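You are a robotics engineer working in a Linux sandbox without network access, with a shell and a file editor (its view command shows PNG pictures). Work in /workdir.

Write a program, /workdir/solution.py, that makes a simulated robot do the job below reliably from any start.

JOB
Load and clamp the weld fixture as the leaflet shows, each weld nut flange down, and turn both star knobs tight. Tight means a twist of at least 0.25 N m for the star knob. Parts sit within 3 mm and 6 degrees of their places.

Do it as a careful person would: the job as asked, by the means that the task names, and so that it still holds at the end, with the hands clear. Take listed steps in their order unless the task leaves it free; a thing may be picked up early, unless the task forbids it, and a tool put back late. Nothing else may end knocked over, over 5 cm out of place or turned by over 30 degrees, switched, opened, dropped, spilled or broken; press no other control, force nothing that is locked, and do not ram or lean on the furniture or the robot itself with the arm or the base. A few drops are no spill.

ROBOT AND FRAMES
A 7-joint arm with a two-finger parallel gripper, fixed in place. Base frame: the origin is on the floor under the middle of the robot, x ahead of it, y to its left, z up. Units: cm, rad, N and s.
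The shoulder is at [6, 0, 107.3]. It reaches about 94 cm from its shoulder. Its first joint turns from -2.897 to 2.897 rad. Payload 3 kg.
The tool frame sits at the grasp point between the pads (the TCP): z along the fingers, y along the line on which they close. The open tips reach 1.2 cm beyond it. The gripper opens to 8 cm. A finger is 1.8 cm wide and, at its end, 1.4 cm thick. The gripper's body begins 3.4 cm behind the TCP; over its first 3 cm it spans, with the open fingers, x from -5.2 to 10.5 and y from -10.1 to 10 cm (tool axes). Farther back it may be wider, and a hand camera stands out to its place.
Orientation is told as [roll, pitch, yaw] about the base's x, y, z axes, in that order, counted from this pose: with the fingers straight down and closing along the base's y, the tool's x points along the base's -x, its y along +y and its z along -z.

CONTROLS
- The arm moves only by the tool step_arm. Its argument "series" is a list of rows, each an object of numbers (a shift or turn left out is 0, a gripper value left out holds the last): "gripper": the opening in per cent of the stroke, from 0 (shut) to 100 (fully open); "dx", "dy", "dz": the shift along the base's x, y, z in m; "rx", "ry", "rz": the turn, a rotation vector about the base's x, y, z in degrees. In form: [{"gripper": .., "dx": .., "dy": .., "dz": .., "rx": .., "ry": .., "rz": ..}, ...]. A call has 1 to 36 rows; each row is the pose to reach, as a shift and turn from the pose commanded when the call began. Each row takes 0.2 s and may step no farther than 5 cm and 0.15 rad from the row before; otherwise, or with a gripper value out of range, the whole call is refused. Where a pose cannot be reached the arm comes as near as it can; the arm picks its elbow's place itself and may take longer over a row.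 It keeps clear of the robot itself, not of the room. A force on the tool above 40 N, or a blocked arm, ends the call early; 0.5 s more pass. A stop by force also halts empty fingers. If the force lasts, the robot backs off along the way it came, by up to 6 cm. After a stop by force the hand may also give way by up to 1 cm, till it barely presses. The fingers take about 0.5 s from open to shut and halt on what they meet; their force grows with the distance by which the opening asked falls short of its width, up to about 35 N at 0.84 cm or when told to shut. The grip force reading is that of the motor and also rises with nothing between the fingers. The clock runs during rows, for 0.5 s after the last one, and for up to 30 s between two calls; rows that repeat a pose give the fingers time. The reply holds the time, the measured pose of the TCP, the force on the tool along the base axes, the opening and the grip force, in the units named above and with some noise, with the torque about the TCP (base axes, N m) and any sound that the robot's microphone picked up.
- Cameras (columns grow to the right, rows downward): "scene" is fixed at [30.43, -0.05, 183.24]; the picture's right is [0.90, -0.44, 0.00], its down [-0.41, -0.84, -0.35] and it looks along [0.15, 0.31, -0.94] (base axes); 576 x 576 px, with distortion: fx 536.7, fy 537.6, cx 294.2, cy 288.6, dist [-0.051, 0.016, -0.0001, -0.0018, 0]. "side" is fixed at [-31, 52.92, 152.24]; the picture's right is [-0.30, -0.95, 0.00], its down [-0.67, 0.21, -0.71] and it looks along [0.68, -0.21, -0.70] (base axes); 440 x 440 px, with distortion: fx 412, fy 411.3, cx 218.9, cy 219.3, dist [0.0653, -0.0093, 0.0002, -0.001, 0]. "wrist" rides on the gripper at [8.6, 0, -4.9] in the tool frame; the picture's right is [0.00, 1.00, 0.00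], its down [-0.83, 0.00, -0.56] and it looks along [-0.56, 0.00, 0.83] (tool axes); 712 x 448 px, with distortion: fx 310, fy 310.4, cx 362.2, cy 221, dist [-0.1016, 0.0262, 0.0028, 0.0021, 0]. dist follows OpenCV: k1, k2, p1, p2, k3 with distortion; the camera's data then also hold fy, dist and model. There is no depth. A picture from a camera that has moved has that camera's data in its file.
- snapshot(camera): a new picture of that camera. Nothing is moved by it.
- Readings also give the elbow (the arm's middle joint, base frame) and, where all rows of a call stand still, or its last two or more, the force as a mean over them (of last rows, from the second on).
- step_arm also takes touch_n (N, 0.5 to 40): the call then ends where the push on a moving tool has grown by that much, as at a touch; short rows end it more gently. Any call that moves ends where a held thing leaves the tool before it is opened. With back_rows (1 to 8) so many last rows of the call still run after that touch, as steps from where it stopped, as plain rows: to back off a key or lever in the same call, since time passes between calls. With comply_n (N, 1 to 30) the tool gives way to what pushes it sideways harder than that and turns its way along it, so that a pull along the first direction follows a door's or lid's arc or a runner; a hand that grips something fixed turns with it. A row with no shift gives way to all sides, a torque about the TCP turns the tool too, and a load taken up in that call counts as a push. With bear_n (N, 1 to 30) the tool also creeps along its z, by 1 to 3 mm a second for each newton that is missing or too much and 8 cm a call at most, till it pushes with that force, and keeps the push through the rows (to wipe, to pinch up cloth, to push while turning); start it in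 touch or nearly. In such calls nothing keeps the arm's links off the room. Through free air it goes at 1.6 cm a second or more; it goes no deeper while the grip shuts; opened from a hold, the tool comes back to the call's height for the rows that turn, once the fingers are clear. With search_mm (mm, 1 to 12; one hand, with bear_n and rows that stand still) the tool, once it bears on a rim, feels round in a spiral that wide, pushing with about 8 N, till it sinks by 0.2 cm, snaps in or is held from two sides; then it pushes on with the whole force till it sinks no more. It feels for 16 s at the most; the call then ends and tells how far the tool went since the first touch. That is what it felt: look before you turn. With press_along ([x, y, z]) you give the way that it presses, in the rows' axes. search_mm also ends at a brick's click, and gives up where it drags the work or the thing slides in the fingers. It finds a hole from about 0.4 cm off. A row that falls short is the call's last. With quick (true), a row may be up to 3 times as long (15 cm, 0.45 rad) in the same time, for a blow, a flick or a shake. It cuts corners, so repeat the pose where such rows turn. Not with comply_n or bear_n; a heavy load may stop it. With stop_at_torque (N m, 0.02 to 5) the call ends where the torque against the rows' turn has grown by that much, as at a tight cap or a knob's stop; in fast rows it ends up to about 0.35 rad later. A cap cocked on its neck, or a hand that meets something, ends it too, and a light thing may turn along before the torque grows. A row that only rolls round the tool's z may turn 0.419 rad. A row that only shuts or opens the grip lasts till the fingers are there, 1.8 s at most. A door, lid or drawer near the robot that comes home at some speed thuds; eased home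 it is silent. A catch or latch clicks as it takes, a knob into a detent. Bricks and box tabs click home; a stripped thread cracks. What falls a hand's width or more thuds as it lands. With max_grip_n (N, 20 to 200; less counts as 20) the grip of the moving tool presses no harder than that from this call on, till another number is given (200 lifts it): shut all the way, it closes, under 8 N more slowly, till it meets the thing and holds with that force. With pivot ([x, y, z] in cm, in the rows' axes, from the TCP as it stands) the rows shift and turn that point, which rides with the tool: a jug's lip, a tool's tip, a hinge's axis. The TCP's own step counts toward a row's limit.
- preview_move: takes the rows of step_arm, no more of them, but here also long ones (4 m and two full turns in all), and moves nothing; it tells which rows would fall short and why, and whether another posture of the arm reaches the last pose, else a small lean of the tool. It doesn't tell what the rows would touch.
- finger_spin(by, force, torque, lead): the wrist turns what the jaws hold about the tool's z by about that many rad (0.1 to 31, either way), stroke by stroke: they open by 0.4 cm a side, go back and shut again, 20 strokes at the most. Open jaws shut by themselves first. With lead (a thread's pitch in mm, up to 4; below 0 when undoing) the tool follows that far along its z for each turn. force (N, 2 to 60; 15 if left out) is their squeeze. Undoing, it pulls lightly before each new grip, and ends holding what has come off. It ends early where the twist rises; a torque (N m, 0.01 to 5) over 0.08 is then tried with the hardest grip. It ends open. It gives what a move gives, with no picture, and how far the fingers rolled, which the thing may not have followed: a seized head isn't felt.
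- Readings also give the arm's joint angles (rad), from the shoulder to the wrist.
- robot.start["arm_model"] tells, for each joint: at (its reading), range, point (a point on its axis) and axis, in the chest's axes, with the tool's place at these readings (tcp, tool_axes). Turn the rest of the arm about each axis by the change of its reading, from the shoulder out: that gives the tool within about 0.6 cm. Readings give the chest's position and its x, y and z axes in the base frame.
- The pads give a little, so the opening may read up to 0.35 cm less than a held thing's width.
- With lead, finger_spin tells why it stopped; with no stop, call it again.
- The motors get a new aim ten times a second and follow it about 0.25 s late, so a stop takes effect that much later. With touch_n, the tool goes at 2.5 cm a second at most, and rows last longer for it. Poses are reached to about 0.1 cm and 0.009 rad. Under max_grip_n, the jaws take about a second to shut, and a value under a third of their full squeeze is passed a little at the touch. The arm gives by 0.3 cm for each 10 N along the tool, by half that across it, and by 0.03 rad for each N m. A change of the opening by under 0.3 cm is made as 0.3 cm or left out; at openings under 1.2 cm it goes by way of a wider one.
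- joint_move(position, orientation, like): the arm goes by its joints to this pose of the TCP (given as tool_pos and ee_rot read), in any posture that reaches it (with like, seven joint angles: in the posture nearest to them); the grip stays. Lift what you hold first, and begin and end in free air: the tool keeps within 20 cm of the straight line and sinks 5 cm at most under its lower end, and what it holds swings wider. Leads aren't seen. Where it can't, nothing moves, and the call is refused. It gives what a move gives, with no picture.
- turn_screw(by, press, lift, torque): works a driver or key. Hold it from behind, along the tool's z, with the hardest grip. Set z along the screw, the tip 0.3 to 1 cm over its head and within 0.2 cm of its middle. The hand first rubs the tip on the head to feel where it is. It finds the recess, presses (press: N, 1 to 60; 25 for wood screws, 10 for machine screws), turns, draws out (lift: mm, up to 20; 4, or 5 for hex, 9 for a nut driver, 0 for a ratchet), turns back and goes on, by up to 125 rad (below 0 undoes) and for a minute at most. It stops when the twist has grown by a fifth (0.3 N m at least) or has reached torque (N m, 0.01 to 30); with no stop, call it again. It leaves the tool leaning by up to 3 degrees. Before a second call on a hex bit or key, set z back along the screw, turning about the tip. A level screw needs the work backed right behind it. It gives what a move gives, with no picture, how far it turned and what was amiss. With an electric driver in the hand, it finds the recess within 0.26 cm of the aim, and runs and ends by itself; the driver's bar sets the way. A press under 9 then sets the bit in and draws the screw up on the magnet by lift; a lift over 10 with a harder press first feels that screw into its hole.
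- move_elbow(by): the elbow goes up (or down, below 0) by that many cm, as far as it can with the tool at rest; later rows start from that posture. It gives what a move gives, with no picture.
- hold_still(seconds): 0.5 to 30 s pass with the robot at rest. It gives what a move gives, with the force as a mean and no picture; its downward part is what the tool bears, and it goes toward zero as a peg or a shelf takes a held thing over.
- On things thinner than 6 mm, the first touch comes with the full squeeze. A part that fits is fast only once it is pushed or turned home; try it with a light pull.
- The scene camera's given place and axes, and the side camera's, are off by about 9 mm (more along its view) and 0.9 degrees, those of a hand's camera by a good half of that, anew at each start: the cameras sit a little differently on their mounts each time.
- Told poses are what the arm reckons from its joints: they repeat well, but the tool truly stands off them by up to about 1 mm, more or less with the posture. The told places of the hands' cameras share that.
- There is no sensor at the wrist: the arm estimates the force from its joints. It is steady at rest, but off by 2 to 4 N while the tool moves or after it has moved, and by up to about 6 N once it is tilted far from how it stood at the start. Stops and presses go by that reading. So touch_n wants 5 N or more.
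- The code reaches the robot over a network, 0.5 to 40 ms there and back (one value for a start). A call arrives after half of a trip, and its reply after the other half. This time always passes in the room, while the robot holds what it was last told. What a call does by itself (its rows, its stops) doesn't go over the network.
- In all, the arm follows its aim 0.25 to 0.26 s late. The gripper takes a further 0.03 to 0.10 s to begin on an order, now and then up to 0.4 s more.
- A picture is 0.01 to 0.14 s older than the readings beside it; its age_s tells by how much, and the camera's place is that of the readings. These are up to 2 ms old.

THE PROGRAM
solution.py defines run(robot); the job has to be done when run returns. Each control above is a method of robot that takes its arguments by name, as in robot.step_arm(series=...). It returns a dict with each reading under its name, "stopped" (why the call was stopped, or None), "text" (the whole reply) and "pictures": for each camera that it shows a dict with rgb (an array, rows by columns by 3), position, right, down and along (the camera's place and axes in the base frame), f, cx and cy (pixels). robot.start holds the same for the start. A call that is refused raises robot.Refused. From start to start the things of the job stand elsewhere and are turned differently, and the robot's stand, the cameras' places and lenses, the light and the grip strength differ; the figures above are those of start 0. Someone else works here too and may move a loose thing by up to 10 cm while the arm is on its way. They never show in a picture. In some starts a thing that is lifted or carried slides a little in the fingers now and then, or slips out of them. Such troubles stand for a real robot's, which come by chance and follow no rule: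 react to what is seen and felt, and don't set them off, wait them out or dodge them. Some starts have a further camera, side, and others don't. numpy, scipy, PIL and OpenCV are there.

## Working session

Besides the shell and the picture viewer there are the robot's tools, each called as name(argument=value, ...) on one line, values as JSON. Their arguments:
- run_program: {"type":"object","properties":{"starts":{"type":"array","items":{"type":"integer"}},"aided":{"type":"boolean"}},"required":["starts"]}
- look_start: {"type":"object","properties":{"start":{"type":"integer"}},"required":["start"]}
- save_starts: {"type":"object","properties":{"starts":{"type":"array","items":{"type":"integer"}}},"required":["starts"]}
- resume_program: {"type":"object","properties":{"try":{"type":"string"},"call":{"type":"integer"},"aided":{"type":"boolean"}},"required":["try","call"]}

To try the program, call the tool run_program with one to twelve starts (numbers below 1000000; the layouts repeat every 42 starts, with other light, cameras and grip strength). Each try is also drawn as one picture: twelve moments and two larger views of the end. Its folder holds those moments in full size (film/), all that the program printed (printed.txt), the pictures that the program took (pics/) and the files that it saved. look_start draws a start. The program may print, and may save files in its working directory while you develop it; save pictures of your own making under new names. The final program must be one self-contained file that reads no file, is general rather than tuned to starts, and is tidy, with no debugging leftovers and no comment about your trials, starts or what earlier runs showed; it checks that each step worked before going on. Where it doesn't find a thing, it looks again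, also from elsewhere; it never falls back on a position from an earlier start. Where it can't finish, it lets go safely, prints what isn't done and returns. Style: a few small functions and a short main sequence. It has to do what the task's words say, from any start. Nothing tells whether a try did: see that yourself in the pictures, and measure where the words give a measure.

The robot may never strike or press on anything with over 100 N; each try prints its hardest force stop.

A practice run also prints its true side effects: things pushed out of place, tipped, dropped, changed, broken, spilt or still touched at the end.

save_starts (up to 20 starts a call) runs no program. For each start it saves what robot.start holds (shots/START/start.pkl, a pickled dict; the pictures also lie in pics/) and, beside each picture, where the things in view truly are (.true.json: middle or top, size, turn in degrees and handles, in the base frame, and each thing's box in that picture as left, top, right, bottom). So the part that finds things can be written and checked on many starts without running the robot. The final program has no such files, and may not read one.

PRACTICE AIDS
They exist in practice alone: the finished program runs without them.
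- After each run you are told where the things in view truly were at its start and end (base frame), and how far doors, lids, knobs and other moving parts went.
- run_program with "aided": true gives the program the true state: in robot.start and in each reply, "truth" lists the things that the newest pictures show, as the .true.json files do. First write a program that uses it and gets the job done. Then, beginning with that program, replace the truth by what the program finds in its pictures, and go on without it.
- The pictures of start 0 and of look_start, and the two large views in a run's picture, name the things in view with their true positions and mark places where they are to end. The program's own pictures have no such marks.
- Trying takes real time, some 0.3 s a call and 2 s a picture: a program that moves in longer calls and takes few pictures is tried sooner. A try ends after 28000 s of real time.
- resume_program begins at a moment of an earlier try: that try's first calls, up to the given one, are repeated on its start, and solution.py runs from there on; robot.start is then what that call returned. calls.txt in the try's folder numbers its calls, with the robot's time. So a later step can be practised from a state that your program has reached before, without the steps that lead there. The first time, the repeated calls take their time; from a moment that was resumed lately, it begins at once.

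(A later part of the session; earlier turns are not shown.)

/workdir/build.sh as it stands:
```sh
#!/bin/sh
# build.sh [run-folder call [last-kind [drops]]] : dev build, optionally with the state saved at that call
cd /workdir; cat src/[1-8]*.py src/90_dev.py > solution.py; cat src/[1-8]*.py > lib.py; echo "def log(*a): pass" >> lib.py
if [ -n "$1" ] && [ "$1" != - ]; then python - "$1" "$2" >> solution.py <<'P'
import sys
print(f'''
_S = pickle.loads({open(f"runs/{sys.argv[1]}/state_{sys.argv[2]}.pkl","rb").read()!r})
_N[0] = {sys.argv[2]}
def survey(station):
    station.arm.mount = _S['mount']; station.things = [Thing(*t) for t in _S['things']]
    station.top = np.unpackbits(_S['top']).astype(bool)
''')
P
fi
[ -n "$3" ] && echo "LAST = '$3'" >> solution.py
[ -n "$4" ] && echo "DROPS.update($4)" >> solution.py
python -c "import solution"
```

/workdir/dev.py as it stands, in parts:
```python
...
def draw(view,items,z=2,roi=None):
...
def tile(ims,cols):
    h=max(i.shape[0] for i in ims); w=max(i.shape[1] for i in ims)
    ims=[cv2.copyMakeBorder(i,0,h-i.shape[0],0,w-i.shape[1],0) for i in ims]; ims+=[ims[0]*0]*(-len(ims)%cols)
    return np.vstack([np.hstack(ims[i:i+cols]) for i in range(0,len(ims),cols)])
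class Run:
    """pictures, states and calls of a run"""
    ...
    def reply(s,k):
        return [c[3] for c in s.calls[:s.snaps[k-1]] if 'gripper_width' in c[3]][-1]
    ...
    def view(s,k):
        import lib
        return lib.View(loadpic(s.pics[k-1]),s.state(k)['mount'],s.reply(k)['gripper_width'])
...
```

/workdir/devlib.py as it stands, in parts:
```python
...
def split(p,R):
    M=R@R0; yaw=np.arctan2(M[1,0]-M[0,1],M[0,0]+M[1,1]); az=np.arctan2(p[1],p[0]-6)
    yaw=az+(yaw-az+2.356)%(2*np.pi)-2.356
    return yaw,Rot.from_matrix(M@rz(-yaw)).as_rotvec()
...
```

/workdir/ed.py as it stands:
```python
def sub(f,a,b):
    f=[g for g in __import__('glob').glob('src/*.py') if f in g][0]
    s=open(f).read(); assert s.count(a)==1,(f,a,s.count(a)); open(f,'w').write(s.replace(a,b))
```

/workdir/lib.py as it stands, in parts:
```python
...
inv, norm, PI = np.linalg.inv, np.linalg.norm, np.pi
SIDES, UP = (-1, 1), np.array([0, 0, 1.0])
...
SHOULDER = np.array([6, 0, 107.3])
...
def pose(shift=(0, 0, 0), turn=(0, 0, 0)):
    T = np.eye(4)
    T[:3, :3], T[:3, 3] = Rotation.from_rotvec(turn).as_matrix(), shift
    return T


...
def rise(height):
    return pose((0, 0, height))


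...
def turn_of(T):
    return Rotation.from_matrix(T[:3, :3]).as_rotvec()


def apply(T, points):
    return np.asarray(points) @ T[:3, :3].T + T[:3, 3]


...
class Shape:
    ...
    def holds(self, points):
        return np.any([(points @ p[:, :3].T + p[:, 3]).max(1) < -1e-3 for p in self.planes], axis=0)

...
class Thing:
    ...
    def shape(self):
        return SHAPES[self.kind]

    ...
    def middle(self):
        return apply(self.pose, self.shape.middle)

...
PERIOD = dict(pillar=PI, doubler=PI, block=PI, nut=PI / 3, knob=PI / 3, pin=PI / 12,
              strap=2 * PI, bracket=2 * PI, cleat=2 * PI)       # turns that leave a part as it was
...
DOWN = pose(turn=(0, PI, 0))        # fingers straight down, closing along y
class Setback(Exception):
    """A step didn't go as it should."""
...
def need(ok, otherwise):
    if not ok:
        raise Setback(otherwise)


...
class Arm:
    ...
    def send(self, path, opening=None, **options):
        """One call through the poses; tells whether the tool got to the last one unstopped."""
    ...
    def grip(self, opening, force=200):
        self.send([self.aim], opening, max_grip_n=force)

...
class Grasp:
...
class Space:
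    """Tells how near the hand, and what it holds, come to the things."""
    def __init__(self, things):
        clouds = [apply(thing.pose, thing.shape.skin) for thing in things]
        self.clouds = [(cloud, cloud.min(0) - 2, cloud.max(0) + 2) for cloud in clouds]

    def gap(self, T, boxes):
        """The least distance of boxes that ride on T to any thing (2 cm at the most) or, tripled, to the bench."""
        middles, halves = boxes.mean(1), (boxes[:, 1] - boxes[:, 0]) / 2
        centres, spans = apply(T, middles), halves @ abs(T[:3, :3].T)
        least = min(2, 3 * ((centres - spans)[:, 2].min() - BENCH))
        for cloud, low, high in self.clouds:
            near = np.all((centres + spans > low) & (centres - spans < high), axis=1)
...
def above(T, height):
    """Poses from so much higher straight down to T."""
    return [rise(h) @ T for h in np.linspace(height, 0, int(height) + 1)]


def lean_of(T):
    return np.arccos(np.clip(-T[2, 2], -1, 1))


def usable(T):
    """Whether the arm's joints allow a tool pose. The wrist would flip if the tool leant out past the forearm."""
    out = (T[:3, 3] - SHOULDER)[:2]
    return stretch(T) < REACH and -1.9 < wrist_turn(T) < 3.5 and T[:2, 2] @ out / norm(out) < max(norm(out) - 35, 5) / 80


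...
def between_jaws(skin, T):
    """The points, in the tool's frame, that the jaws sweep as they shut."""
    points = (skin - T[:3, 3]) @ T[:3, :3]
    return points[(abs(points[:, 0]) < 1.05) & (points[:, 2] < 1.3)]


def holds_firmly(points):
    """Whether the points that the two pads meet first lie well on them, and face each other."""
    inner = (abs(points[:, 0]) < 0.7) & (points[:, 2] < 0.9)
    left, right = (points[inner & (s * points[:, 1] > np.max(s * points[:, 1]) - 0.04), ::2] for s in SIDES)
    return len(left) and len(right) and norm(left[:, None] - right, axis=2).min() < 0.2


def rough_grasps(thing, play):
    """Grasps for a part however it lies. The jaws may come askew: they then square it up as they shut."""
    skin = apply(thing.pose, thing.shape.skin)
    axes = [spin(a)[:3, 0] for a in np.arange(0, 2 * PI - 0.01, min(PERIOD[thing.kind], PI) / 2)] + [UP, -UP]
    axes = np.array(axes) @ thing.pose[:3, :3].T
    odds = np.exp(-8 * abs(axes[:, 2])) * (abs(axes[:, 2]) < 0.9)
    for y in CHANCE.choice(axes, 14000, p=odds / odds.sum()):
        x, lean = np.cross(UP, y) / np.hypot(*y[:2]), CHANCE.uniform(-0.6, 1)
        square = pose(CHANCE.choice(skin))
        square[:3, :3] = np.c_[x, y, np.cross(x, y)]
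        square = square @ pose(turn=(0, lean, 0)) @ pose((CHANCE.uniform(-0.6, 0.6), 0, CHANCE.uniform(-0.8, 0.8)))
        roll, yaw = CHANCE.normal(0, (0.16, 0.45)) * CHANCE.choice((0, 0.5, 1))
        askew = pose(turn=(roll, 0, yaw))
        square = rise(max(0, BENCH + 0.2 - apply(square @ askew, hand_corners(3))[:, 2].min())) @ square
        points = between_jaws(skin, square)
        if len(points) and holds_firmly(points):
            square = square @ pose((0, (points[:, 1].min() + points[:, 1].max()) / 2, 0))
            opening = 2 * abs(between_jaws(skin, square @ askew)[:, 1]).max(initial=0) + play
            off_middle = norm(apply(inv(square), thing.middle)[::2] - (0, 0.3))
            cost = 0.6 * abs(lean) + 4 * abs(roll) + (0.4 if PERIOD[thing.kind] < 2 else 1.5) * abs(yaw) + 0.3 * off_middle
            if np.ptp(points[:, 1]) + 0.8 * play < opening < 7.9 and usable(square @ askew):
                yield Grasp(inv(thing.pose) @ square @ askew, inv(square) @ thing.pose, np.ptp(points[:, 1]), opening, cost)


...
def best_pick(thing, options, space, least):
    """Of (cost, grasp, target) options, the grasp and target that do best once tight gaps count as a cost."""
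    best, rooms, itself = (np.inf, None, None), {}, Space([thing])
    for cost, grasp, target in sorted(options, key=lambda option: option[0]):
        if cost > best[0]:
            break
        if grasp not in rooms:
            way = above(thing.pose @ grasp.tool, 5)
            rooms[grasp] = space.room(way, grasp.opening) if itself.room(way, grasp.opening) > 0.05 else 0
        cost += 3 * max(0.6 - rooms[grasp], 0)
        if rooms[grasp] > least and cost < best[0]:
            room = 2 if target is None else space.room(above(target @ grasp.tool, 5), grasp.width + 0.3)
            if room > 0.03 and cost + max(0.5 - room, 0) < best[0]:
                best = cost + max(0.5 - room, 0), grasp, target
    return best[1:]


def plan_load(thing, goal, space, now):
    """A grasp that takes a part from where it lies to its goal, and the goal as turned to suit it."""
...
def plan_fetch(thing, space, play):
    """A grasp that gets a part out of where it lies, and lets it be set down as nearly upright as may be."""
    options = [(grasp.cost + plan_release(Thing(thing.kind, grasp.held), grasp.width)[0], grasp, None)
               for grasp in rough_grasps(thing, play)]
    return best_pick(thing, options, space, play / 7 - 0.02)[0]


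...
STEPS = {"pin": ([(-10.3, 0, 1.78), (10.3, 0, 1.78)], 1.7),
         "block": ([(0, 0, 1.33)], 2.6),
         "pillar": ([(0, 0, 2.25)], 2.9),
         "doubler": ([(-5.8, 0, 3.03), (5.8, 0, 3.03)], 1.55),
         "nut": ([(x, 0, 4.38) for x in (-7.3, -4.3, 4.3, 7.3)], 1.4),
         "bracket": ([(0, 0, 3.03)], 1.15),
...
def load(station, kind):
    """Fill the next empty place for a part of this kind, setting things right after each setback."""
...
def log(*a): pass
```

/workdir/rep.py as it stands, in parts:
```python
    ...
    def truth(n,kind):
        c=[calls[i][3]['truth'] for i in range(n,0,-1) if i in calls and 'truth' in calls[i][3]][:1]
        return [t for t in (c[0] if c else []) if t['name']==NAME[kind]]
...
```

```bash
cd /workdir && python - <<'E'
from dev import *
for name in ('027_start23','027_start34','027_start32'):
    R=Run(name); print('##',name)
    for n,c,k,o in R.calls:
        s=o.get('stopped') or ''
        if 'passed its limit' in s or ('short' in o.get('text','') and c=='step_arm') or 'blocked' in s:
            print(n,c,{a:b for a,b in k.items() if a!='series'},len(k.get('series',[])),o['tool_pos'],o['joint angles'],o['gripper_width'],s[:90],'|',o['text'][:0])
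E
sed -n '/^8[0-9]\/2[23] /p;/^7[0-9]\/2[23] /p' runs/027_start23/log.txt | cut -c1-200;  grep -B3 -A3 "untwist " runs/027_start23/log.txt | cut -c1-200
```

```text
## 027_start23
73 step_arm {'max_grip_n': 200} 1 [52.31, 42.55, 80.14] [0.567, 0.935, -0.07, 1.44, 0.873, 1.466, 1.112] 1.62 stopped in row 1: the force on the tool passed its limit at 48 N (the readings are from af | 
83 step_arm {} 6 [36.48, 27.3, 103.13] [2.859, 0.611, -2.203, 2.52, 0.578, 1.121, 0.522] 8.0  | 
## 027_start34
68 step_arm {'max_grip_n': 200} 1 [26.36, 36.89, 77.31] [0.922, 0.365, 0.148, 2.503, -0.728, 0.487, -0.206] 0.0 stopped in row 1: the force on the tool passed its limit at 54 N (the readings are from af | 
## 027_start32
201 step_arm {'touch_n': 10} 11 [87.4, 31.05, 80.83] [-0.222, 1.716, 1.295, 0.874, -0.89, 0.515, -3.643] 5.48  | 
71/23 refit [-0.03 0.00 0.05] [0.06 0.28 -0.13] 0.77 lean 0.98
73/23 grip 1.62 3.94 0.10
77/23 set down [-6.40 -13.60 2.78] [-0.48 0.00 -0.88] -1.68 [0.02 -0.02 0.00] 
71/23 refit [-0.03 0.00 0.05] [0.06 0.28 -0.13] 0.77 lean 0.98
73/23 grip 1.62 3.94 0.10
77/23 set down [-6.40 -13.60 2.78] [-0.48 0.00 -0.88] -1.68 [0.02 -0.02 0.00] 
83/24 note untwist [2.86 0.61 -2.20 2.52 0.58 1.12 0.52] [36.48 27.30 103.13]
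84/24 note untwisted [0.71 -0.19 0.01 2.27 0.04 1.08 0.95] [41.75 31.99 107.27]
88/26 seed copper [-9.35 5.75 3.20] block 0.72 [50.65 41.74 76.79] 89.62
88/26 review [40.98 26.08 76.15] missing []
--
224/60 check [-0.09 -0.06 -0.01] [0.13 0.55 -0.14] 0.70
224/60 ===== nut t 502.50 q [2.63 -0.93 -2.01 1.99 -1.05 0.98 -1.19]
224/60 fetch nut [-32.24 5.61 0.01] 1.00 0.35 [-0.13 0.00 -0.99] 0.70
226/60 note untwist [0.70 -0.20 -0.16 2.29 -0.04 1.05 -1.80] [47.42 24.23 107.27]
227/60 note untwisted [0.56 -0.20 -0.02 2.29 -0.00 1.05 -1.82] [47.43 24.20 107.28]
230/61 refit [-0.04 -0.11 0.00] [-0.00 -0.00 -8.01] 0.12 lean 0.13
230/61 SETBACK the nut is not where it was 519.50 [-32.91 5.55 6.54] 2.62 None
```

```bash
cd /workdir && python - <<'E'
from tfind import *
R=Run('027_start34'); ims=[]
for k in (22,26):
    v=R.view(k); ims.append(draw(v,[],1))
R=Run('027_start32')
for k in (58,62):
    v=R.view(k); ims.append(draw(v,[],1))
cv2.imwrite('v/a.png',tile(ims,2))
E
```

```text
(no output)
```

View /workdir/v/a.png

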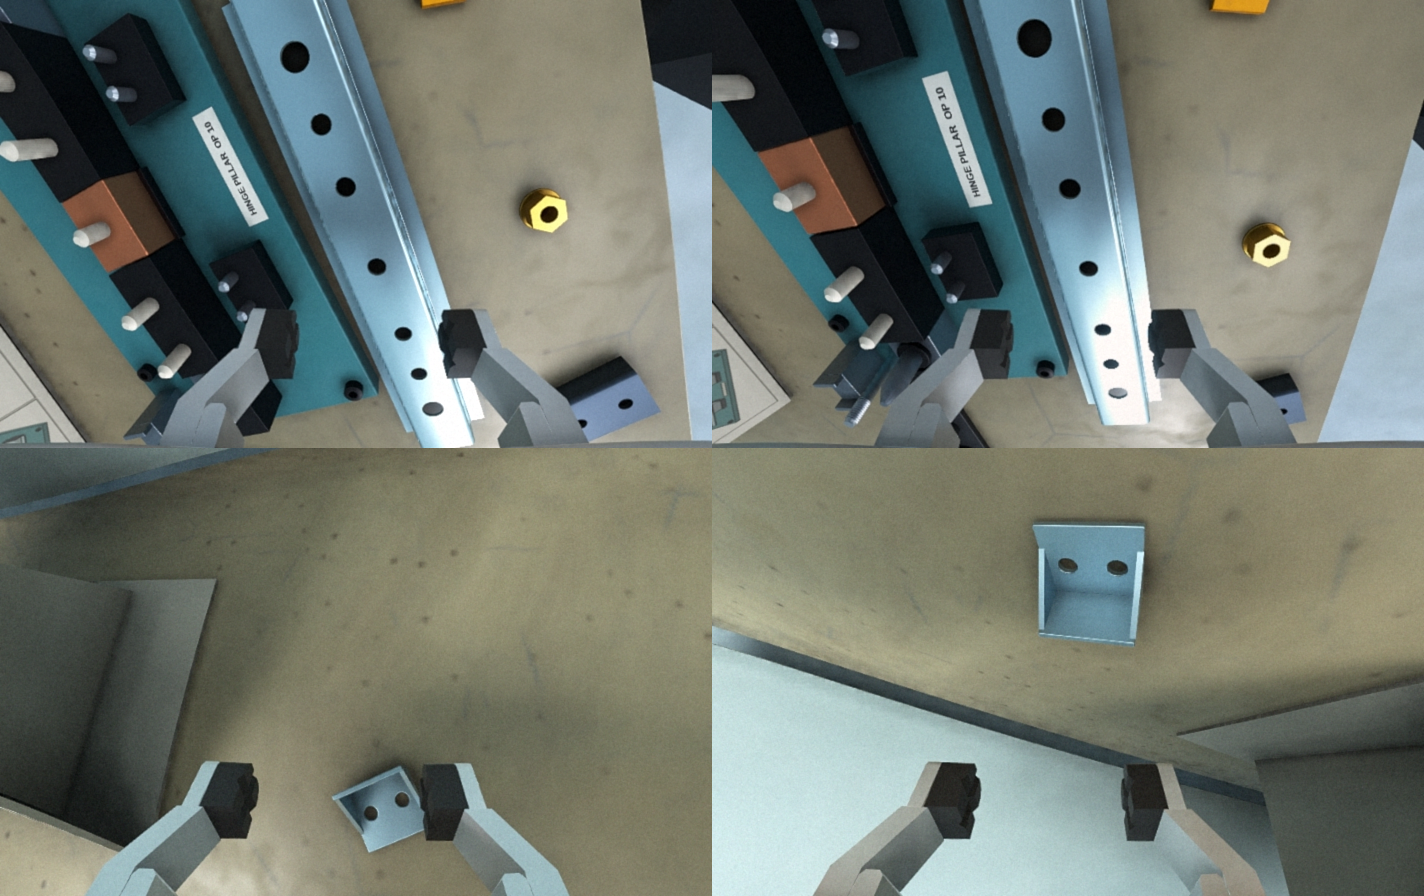

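```bash
cd /workdir && python - <<'E'
from tfind import *
R=Run('027_start23'); ims=[]
for k in (22,23,25,27):
    v=R.view(k); ims.append(draw(v,[],1))
    print(k,[(t['centre'],t['tilt']) for t in R.truth(k) if 'block' in t['name']])
for n,c,k,o in R.calls[68:100]:
    if c!='snapshot': print(n,c,o['tool_pos'],np.round(o['ee_rot'],2),np.round(o['joint angles'],1),o['gripper_width'],o['wrist_force'],(o['stopped'] or '')[:40])
cv2.imwrite('v/a.png',tile(ims,2))
E
```

```text
22 [([50.8, 41.8, 76.9], 90)]
23 [([50.8, 41.8, 76.9], 90)]
25 [([50.7, 41.7, 76.9], 90)]
27 [([50.7, 41.7, 76.9], 90)]
69 step_arm [51.8, 40.74, 90.04] [ 0.09  0.79 -0.4 ] [ 0.6  0.6 -0.1  1.6  0.7  1.4  0.6] 6.45 [0.6, 1.0, -1.2] 
70 step_arm [51.04, 41.37, 83.82] [-0.63  0.81 -1.32] [ 0.6  0.8 -0.1  1.5  0.9  1.5  1.1] 6.45 [-0.8, 1.4, 0.3] 
72 step_arm [51.03, 41.4, 78.89] [-0.64  0.81 -1.32] [ 0.6  0.9 -0.1  1.5  0.9  1.5  1.1] 6.45 [-0.7, 2.1, -0.3] 
73 step_arm [52.31, 42.55, 80.14] [-0.59  0.83 -1.3 ] [ 0.6  0.9 -0.1  1.4  0.9  1.5  1.1] 1.62 [0.7, 2.9, 4.0] stopped in row 1: the force on the tool 
74 step_arm [52.2, 42.52, 85.02] [-0.6   0.82 -1.3 ] [ 0.6  0.8 -0.1  1.5  0.9  1.5  1.2] 1.65 [-0.4, 1.3, -2.5] 
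75 step_arm [39.91, 27.65, 79.75] [-0.   -0.51 -1.01] [ 1.9  0.6 -1.   2.5  0.1  0.5  1.9] 1.65 [0.2, -1.4, 1.2] 
76 move_elbow [39.88, 27.67, 79.76] [-0.  -0.5 -1. ] [ 1.8  0.5 -0.9  2.5 -0.1  0.5  2.1] 1.65 [-0.1, 0.0, 0.3] 
77 step_arm [39.95, 27.69, 76.79] [-0.  -0.5 -1. ] [ 1.8  0.7 -0.9  2.5  0.2  0.4  1.8] 1.65 [0.3, -0.8, 0.1] 
78 step_arm [39.95, 27.68, 76.79] [-0.  -0.5 -1. ] [ 1.8  0.7 -0.9  2.5  0.2  0.4  1.8] 2.35 [0.2, -0.8, 0.1] 
79 step_arm [39.14, 28.92, 81.73] [-0.  -0.5 -1. ] [ 2.   0.7 -1.1  2.5  0.2  0.5  1.8] 2.35 [0.3, -0.6, 1.1] 
80 move_elbow [39.19, 28.88, 81.72] [-0.  -0.5 -1. ] [ 1.9  0.5 -1.   2.5 -0.1  0.5  2. ] 2.35 [0.5, -1.2, 0.2] 
81 step_arm [36.47, 27.26, 92.15] [ 0.    0.05 -0.25] [ 2.8  0.3 -2.   2.6  0.5  0.7  0.6] 8.0 [0.2, -0.5, 0.0] 
83 step_arm [36.48, 27.3, 103.13] [ 0.    0.04 -0.26] [ 2.9  0.6 -2.2  2.5  0.6  1.1  0.5] 8.0 [0.0, 0.2, -1.4] 
84 joint_move [41.75, 31.99, 107.27] [ 0.    0.04 -0.26] [ 0.7 -0.2  0.   2.3  0.   1.1  0.9] 8.0 [0.2, 0.5, 0.7] 
85 step_arm [38.25, 22.37, 92.24] [0.   0.06 0.94] [ 0.8 -0.2 -0.2  2.7 -0.1  0.7 -0.3] 8.0 [0.9, 0.5, 1.1] 
87 step_arm [43.55, 22.17, 92.22] [0.   0.05 2.14] [ 0.8 -0.1 -0.3  2.6 -0.1  0.6 -1.5] 8.0 [0.3, 0.2, -0.2] 
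89 step_arm [49.23, 41.37, 84.01] [ 0.01  0.25 -2.35] [ 0.8  0.4 -0.1  2.2  0.1  0.2 -3.2] 3.27 [0.9, -0.4, 0.2] 
91 step_arm [49.2, 41.23, 79.02] [ 0.    0.25 -2.37] [ 0.8  0.6 -0.   2.2  0.1  0.1 -3.2] 3.27 [-0.6, 0.2, 0.1] 
92 step_arm [49.19, 41.24, 79.01] [ 0.    0.25 -2.37] [ 0.8  0.6 -0.   2.2  0.1  0.1 -3.2] 2.55 [-0.3, 0.2, -0.2] 
93 step_arm [49.16, 41.24, 84.0] [ 0.    0.24 -2.37] [ 0.8  0.4 -0.1  2.2  0.1  0.2 -3.2] 2.55 [-0.3, 0.4, -3.5] 
94 step_arm [16.16, 53.69, 80.72] [-0.    0.2  -2.29] [ 1.5  0.4 -0.2  2.3 -0.2  0.2 -2.4] 2.55 [-0.1, -0.7, -2.5] 
95 step_arm [16.22, 53.76, 77.77] [-0.    0.2  -2.29] [ 1.6  0.5 -0.2  2.3 -0.1  0.1 -2.4] 2.55 [0.3, 0.7, -1.4] 
96 step_arm [16.22, 53.77, 77.79] [-0.    0.2  -2.29] [ 1.6  0.5 -0.2  2.3 -0.1  0.1 -2.4] 3.25 [0.0, 0.5, 0.4] 
97 step_arm [15.85, 53.31, 82.77] [-0.    0.2  -2.29] [ 1.6  0.4 -0.2  2.4 -0.2  0.2 -2.4] 3.25 [1.1, -0.4, 0.3] 
98 step_arm [13.9, 52.44, 91.55] [ 0.01 -0.01  1.22] [ 1.8  0.2 -0.4  2.3  0.1  0.7  0.1] 7.97 [0.8, 0.1, 0.8] 
99 step_arm [13.41, 52.15, 91.56] [0.   0.05 0.46] [ 1.9  0.2 -0.5  2.3  0.2  0.7  0.8] 7.97 [0.6, 0.2, 0.6] 
100 move_elbow [13.42, 52.15, 91.56] [0.   0.05 0.46] [ 1.9  0.2 -0.5  2.3  0.2  0.7  0.8] 7.97 [0.5, 0.2, 0.7] 
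```

View /workdir/v/a.png

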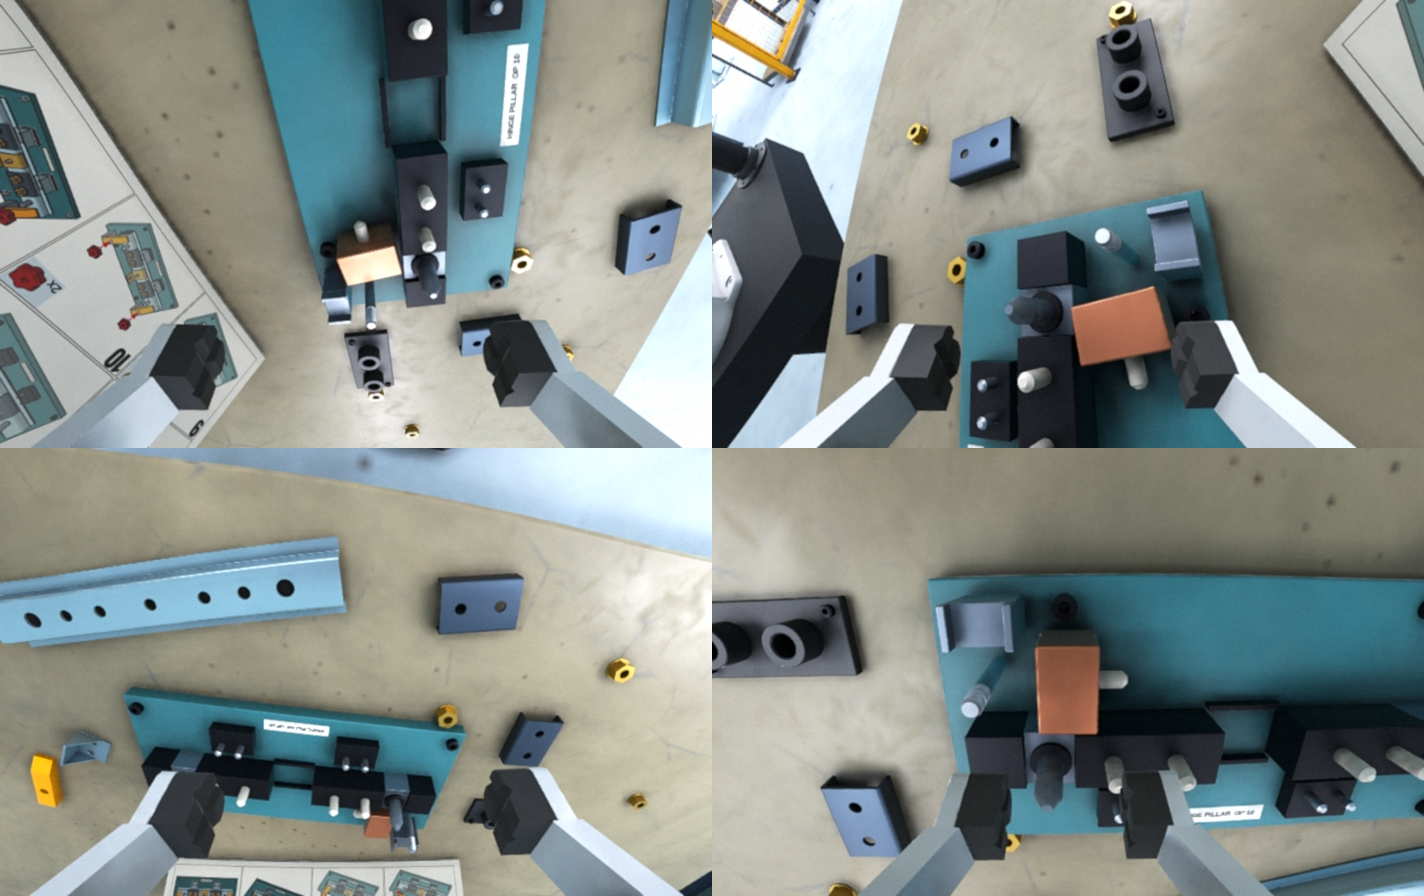

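```bash
cd /workdir && cat tplan.py; ls shots/0 shots/0/pics; python -c "
import json;d=json.load(open('shots/0/pics/000_scene.true.json'));print(str(d)[:700])"; grep -h "fetch" runs/02[3-7]_*/log.txt | awk '{print $3}' | sort | uniq -c
```

```text
import lib as S,numpy as np,pickle,time,sys
from lib import *
W=pickle.load(open('layouts.pkl','rb'))
PL=[('pin',-10.3,0,1.85),('pin',10.3,0,1.85),('block',0,0,1.25),('pillar',0,0,2.2),('doubler',-5.8,0,2.95),('doubler',5.8,0,2.95)]+[('nut',x,0,4.3) for x in (-7.3,-4.3,4.3,7.3)]+[('bracket',0,0,2.95),('cleat',-5.8,-4,2.4),('cleat',5.8,-4,2.4),('strap',-12.8,4.2,4.1),('strap',12.8,4.2,4.1),('knob',-12.8,4.2,5.3),('knob',12.8,4.2,5.3)]
for s in map(int,sys.argv[1:]):
    w=W[s]; F=w['F']; things=[Thing('fixture',F,False),Thing('holder',F,False),Thing('leaflet',w['leaflet'],False)]+[Thing(k,T) for k,T in w['parts']]
    out=[]; t0=time.time()
    for k,*xyz in PL:
        c=[t for t in things if t.kind==k and t.loose]
        if not c: continue
        t=c[0]; goal=F@pose(xyz); sp=Space([o for o in things if o is not t])
        g,T=plan_load(t,goal,sp,pose((50,0,90))@DOWN)
        if g is None:
            far=norm(t.middle[:2]-SHOULDER[:2]); g=plan_fetch(t,sp)
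            if g is None: out.append(f'{k[:3]}:{far:.0f} NONE{apply(inv(F),t.middle).round(1)}')
            else:
                r=sp.room(above(t.pose@g.tool,5),g.opening)
                out.append(f'{k[:3]}:{far:.0f}'+(f' c{g.cost:.1f} r{r:.2f}' if g.cost>1.2 or r<.25 else ''))
        t.pose=goal; t.loose=False
    print(s,f'{time.time()-t0:.0f}s',*out)
shots/0:
pics
start.pkl

shots/0/pics:
000_scene.json
000_scene.png
000_scene.true.json
000_side.json
000_side.png
000_side.true.json
000_wrist.json
000_wrist.png
000_wrist.true.json
{'time_s': 0.0, 'things': [{'name': 'backing block', 'centre': [28.2, 58.3, 76.0], 'size': [4.0, 3.0, 4.0], 'yaw': -155.0, 'tilt': 0, 'foot_top_z': [74.0, 78.0], 'box': [149, 239, 173, 263]}, {'name': 'hinge pillar', 'centre': [32.8, 25.8, 74.9], 'size': [28.4, 5.6, 1.9], 'yaw': 138.0, 'tilt': 0, 'foot_top_z': [74.0, 75.9], 'box': [171, 344, 311, 406]}, {'name': 'door stay bracket', 'centre': [79.1, 4.3, 75.9], 'size': [3.4, 4.2, 3.9], 'yaw': -44.0, 'tilt': 0, 'foot_top_z': [74.0, 77.8], 'box': [477, 354, 502, 381]}, {'name': 'pilot pin', 'centre': [45.9, 54.5, 76.5], 'size': [2.0, 2.0, 5.0], 'yaw': 100.0, 'tilt': 0, 'foot_top_z': [74.0, 79.0], 'box': [237, 225, 245, 239]}, {'name': 'hinge d
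      8 block
     20 bracket
     29 cleat
      4 doubler
      6 knob
     26 nut
      4 pillar
     12 pin
```

```bash
cd /workdir && cat ttight.py; python - <<'E'
from ed import sub
sub('35','''def holds_firmly(points):
    """Whether the points that the two pads meet first lie well on them, and face each other."""
    inner = (abs(points[:, 0]) < 0.7) & (points[:, 2] < 0.9)
    left, right = (points[inner & (s * points[:, 1] > np.max(s * points[:, 1]) - 0.04), ::2] for s in SIDES)
    return len(left) and len(right) and norm(left[:, None] - right, axis=2).min() < 0.2
''','''def bite(points, askew):
    """How far inside their rims the pads meet the points (cm): as they come, and face to face once shut."""
    def depth(points):
        return np.minimum(0.92 - abs(points[:, 0]), 1.2 - points[:, 2])

    left, right = (points[s * points[:, 1] > np.max(s * points[:, 1]) - 0.04] for s in SIDES)
    opposite = norm(left[:, None, ::2] - right[:, ::2], axis=2) < 0.2
    coming = min(depth(side @ askew[:3, :3]).max() for side in (left, right))
    return min(coming, np.max(opposite * np.minimum(depth(left)[:, None], depth(right))))
''')
sub('35','''        if len(points) and holds_firmly(points):
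            square = square @ pose((0, (points[:, 1].min() + points[:, 1].max()) / 2, 0))
            opening = 2 * abs(between_jaws(skin, square @ askew)[:, 1]).max(initial=0) + play
            off_middle = norm(apply(inv(square), thing.middle)[::2] - (0, 0.3))
            cost = 0.6 * abs(lean) + 4 * abs(roll) + (0.4 if PERIOD[thing.kind] < 2 else 1.5) * abs(yaw) + 0.3 * off_middle
            if np.ptp(points[:, 1]) + 0.8 * play < opening < 7.9 and usable(square @ askew):
                yield Grasp(inv(thing.pose) @ square @ askew, inv(square) @ thing.pose, np.ptp(points[:, 1]), opening, cost)
''','''        if not len(points):
            continue
        width, centre = np.ptp(points[:, 1]), (0, (points[:, 1].min() + points[:, 1].max()) / 2, 0)
        square, hold = square @ pose(centre), bite(points - centre, askew)
        opening = 2 * abs(between_jaws(skin, square @ askew)[:, 1]).max(initial=0) + play
        if hold > 0.22 and width + 0.8 * play < opening < 7.9 and usable(square @ askew):
            off_middle = norm(apply(inv(square), thing.middle)[::2] - (0, 0.3))
            swing = abs(yaw) * (0.4 if PERIOD[thing.kind] < 2 else 0.5 * thing.shape.radius)
            cost = 0.6 * abs(lean) + 4 * abs(roll) + swing + 0.3 * off_middle + 2 * max(0.6 - hold, 0)
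            yield Grasp(inv(thing.pose) @ square @ askew, inv(square) @ thing.pose, width, opening, cost)
''')
sub('35','''        clouds = [apply(thing.pose, thing.shape.skin) for thing in things]
        self.clouds = [(cloud, cloud.min(0) - 2, cloud.max(0) + 2) for cloud in clouds]
''','''        clouds = [apply(thing.pose, thing.shape.skin) for thing in things]
        self.clouds = [(cloud, cloud.min(0) - 2, cloud.max(0) + 2) for cloud in clouds]
        self.fixed = [thing for thing in things if not thing.loose]

    def buried(self, T, shape):
        """The share of a shape's skin that would lie inside fixed things, were it a little over T."""
        points = apply(rise(0.15) @ T, shape.skin)
        return sum(thing.shape.holds(apply(inv(thing.pose), points)).mean() for thing in self.fixed)
''')
sub('35','''        if rooms[grasp] > least and cost < best[0]:
            room = 2 if target is None else space.room(above(target @ grasp.tool, 5), grasp.width + 0.3)
            if room > 0.03 and cost + max(0.5 - room, 0) < best[0]:
                best = cost + max(0.5 - room, 0), grasp, target
''','''        if rooms[grasp] > least and cost < best[0]:
            room = 2 if target is None else space.room(above(target @ grasp.tool, 5), grasp.width + 0.3)
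            jam = space.buried(thing.pose @ grasp.tool @ grasp.held, thing.shape) - space.buried(thing.pose, thing.shape)
            cost += max(0.5 - room, 0) + np.clip(100 * jam, 0, 3)
            if room > 0.03 and cost < best[0]:
                best = cost, grasp, target
''')
E
./build.sh; cat > tplan.py <<'E'
import lib as S,numpy as np,pickle,time,sys
from lib import *
from multiprocessing import Pool
W=pickle.load(open('layouts.pkl','rb'))
def desc(t,g,sp):
    T=t.pose@g.tool; ask=turn_of(g.held@g.tool); sq=t.pose@inv(g.held)
    pts=between_jaws(apply(t.pose,t.shape.skin),sq)
    return f'c{g.cost:.1f} r{sp.room(above(T,5),g.opening):.2f} l{lean_of(T):.1f} a{ask[0]:.2f},{ask[2]:.2f} b{bite(pts,g.held@g.tool):.2f} o{norm(apply(g.held,t.shape.middle)[::2]):.1f}'
def job(s):
    w=W[s]; F=w['F']; things=[Thing('fixture',F,False),Thing('holder',F,False),Thing('leaflet',w['leaflet'],False)]+[Thing(k,T) for k,T in w['parts']]
    out=[]; t0=time.time()
    for k,xyz in [(k,p) for k in STEPS for p in STEPS[k][0]]:
        c=[t for t in things if t.kind==k and t.loose]
        if not c: continue
        goal=F@pose(xyz); c.sort(key=lambda t:norm(t.middle-goal[:3,3]))
        for t in c:
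            sp=Space([o for o in things if o is not t]); g,T=plan_load(t,goal,sp,pose((50,0,90))@DOWN)
            if g: break
        if g is None:
            t=c[0]; sp=Space([o for o in things if o is not t])
            far=norm(t.middle[:2]-SHOULDER[:2]); g=plan_fetch(t,sp,.7)
            if g is None: out.append(f'{k[:3]}:{far:.0f} NONE{apply(inv(F),t.middle).round(1)};')
            else: out.append(f'{k[:3]}:{far:.0f}'+(' '+desc(t,g,sp) if g.cost>1 or sp.room(above(t.pose@g.tool,5),g.opening)<.25 else '')+';')
        t.pose=goal; t.loose=False
    return ' '.join([str(s),*out])
if __name__=='__main__':
    with Pool(4) as p:
        for l in p.imap(job,list(map(int,sys.argv[1:])) or range(42)): print(l,flush=True)
E
nproc; OMP_NUM_THREADS=1 timeout 550 python tplan.py
```

```text
from tfind import *
for r,k in (('023_start21',72),('023_start20',18)):
    for c in cases(r):
        if c[1]==k:
            views,f,L=one(*c); t=f[0]; sp=Space(c[4])
            for play in (.7,.25,.25):
                t0=time.time(); g=plan_fetch(t,sp,play); print(play,g and (g.width,g.opening,g.cost,sp.room(above(t.pose@g.tool,5),g.opening),(inv(c[4][0].pose)@t.pose@g.tool)[:3].round(2).tolist()),round(time.time()-t0))
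2
0
1 nut:66;
2 nut:58; bra:65; cle:45;
3 nut:81 c1.0 r0.64 l0.1 a-0.09,-0.12 b0.45 o1.2; nut:85; bra:83; str:62;
4 blo:80; dou:61; bra:81;
5 blo:85; cle:73; str:81;
6 cle:68;
7 dou:81; nut:80; bra:72; cle:61; cle:81;
8 dou:71; dou:81; nut:60; nut:84;
9 blo:84; bra:83; cle:76; str:53;
10 nut:66; bra:86;
11 nut:82;
12 nut:48; cle:69; cle:82;
13 blo:89; cle:74; cle:84;
14 pil:35 c0.5 r0.09 l0.1 a0.00,0.00 b0.67 o1.8; nut:56 c1.1 r0.61 l0.1 a0.01,0.18 b0.30 o1.2; nut:61;
15
16 str:65;
17 cle:64;
18 dou:86; bra:51; cle:57;
19 nut:65; str:67;
20 dou:82; cle:60; str:76 c1.9 r0.21 l0.2 a-0.20,-0.02 b0.26 o1.4;
21 dou:83; nut:54; bra:79; cle:75;
22 nut:74 c1.0 r0.61 l0.4 a-0.03,-0.12 b0.44 o1.3; nut:84;
23 nut:49; nut:66; bra:83; cle:65;
24 nut:66; bra:83; cle:78;
25 blo:86; nut:82; cle:87 c1.4 r0.41 l0.5 a-0.07,-0.33 b0.66 o1.5;
26 nut:61; cle:52;
27 bra:72;
28 nut:85; cle:73 c1.1 r0.44 l0.3 a-0.00,0.00 b0.24 o1.0; kno:53;
29 nut:61; bra:57;
30 nut:83; nut:80; cle:84;
31 dou:45; str:53;
32 cle:64; cle:86 c2.7 r0.60 l0.5 a-0.27,-0.43 b0.47 o1.8;
33 dou:73; nut:87; bra:65; str:58;
34 pil:43 c1.5 r0.12 l0.0 a0.00,0.00 b0.79 o5.0; nut:67;
35 nut:79; nut:75; nut:84; cle:85;
36 dou:58; dou:81;
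37 blo:87; nut:73; nut:69; bra:80; cle:70; cle:80;
38 nut:81; cle:64; str:44 c1.8 r0.16 l0.1 a0.07,-0.22 b0.72 o3.6;
39 dou:82;
40 blo:75;
41 nut:87 c1.3 r0.60 l0.6 a-0.00,0.00 b0.29 o1.3; cle:73;
```

```bash
cd /workdir && python - <<'E'
import glob,re,collections,numpy as np
num=lambda s:[float(x) for x in re.findall(r'-?\d+\.\d+',s)]
for f in sorted(glob.glob('runs/0[12][0-9]_*/log.txt')):
    L=open(f).read().splitlines()
    for i,l in enumerate(L):
        w=l.split()
        if len(w)<2: continue
        if w[1]=='=====': kind=w[2]
        if w[1]=='refit' and len(num(l))>6 and .1<num(l)[6]<.45 and f>'runs/016':
            v=num(l); print(f[5:16],w[0],kind,v[:2],v[6],'|',' '.join(L[i+1].split()[1:8])[:40])
E
```

```text
023_start18 55/18 pin [-0.29, 0.01] 0.44 | grip 1.82 1.96 29.90
023_start21 70/22 pin [-0.03, 0.02] 0.42 | grip 1.08 1.14 25.70
024_start28 71/24 pin [0.02, -0.03] 0.42 | grip 1.12 1.94 21.90
027_start22 191/54 cleat [0.01, 0.0] 0.44 | grip 3.56 3.60 45.30
027_start23 230/61 nut [-0.04, -0.11] 0.12 | SETBACK the nut is not where it
```

```bash
cd /workdir && python - <<'E'
from ed import sub
sub('40','need(score > 0.37,','need(score > 0.3,')
sub('40','''    arm.grip(0)
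    log('grip',''','''    if not (arm.grip(0, 20) and arm.grip(0)):
        arm.grip(arm.opening + 0.7)
        raise Setback(f"the {thing.kind} jams between the jaws")
    log('grip',''')
sub('30','''        self.send([self.aim], opening, max_grip_n=force)''','''        return self.send([self.aim], opening, max_grip_n=force)''')
sub('40','''        need(there or not self.arm.reply["stopped"], "the arm was stopped on its way")''','''        need(there or not self.arm.reply["stopped"], f"a move {self.arm.reply['stopped']}".split(";")[0])''')
E
./build.sh; timeout 300 python ttight.py | cut -c1-200
```

```text
023_start21 72 nut [-10.6, -3.9, 1.9] e0.12 t175/180 [0.85] 8s
0.7 None 23
0.25 (np.float64(2.180000000000003), np.float64(2.430000000000012), np.float64(0.6795408344153407), np.float64(0.04493634963661974), [[-0.16, -0.99, 0.0, -10.79], [-0.97, 0.15, 0.21, -4.72], [-0.21, 0
0.25 (np.float64(2.1800000000000033), np.float64(2.4300000000000064), np.float64(0.5775189358511892), np.float64(0.03606538979963525), [[0.16, 0.99, -0.0, -10.78], [0.97, -0.15, 0.19, -4.67], [0.18, -
023_start20 18 pin [-9.6, -8.5, 1.0] e0.10 t103/103 [0.75] 7s
0.7 None 17
0.25 None 16
0.25 None 16
```

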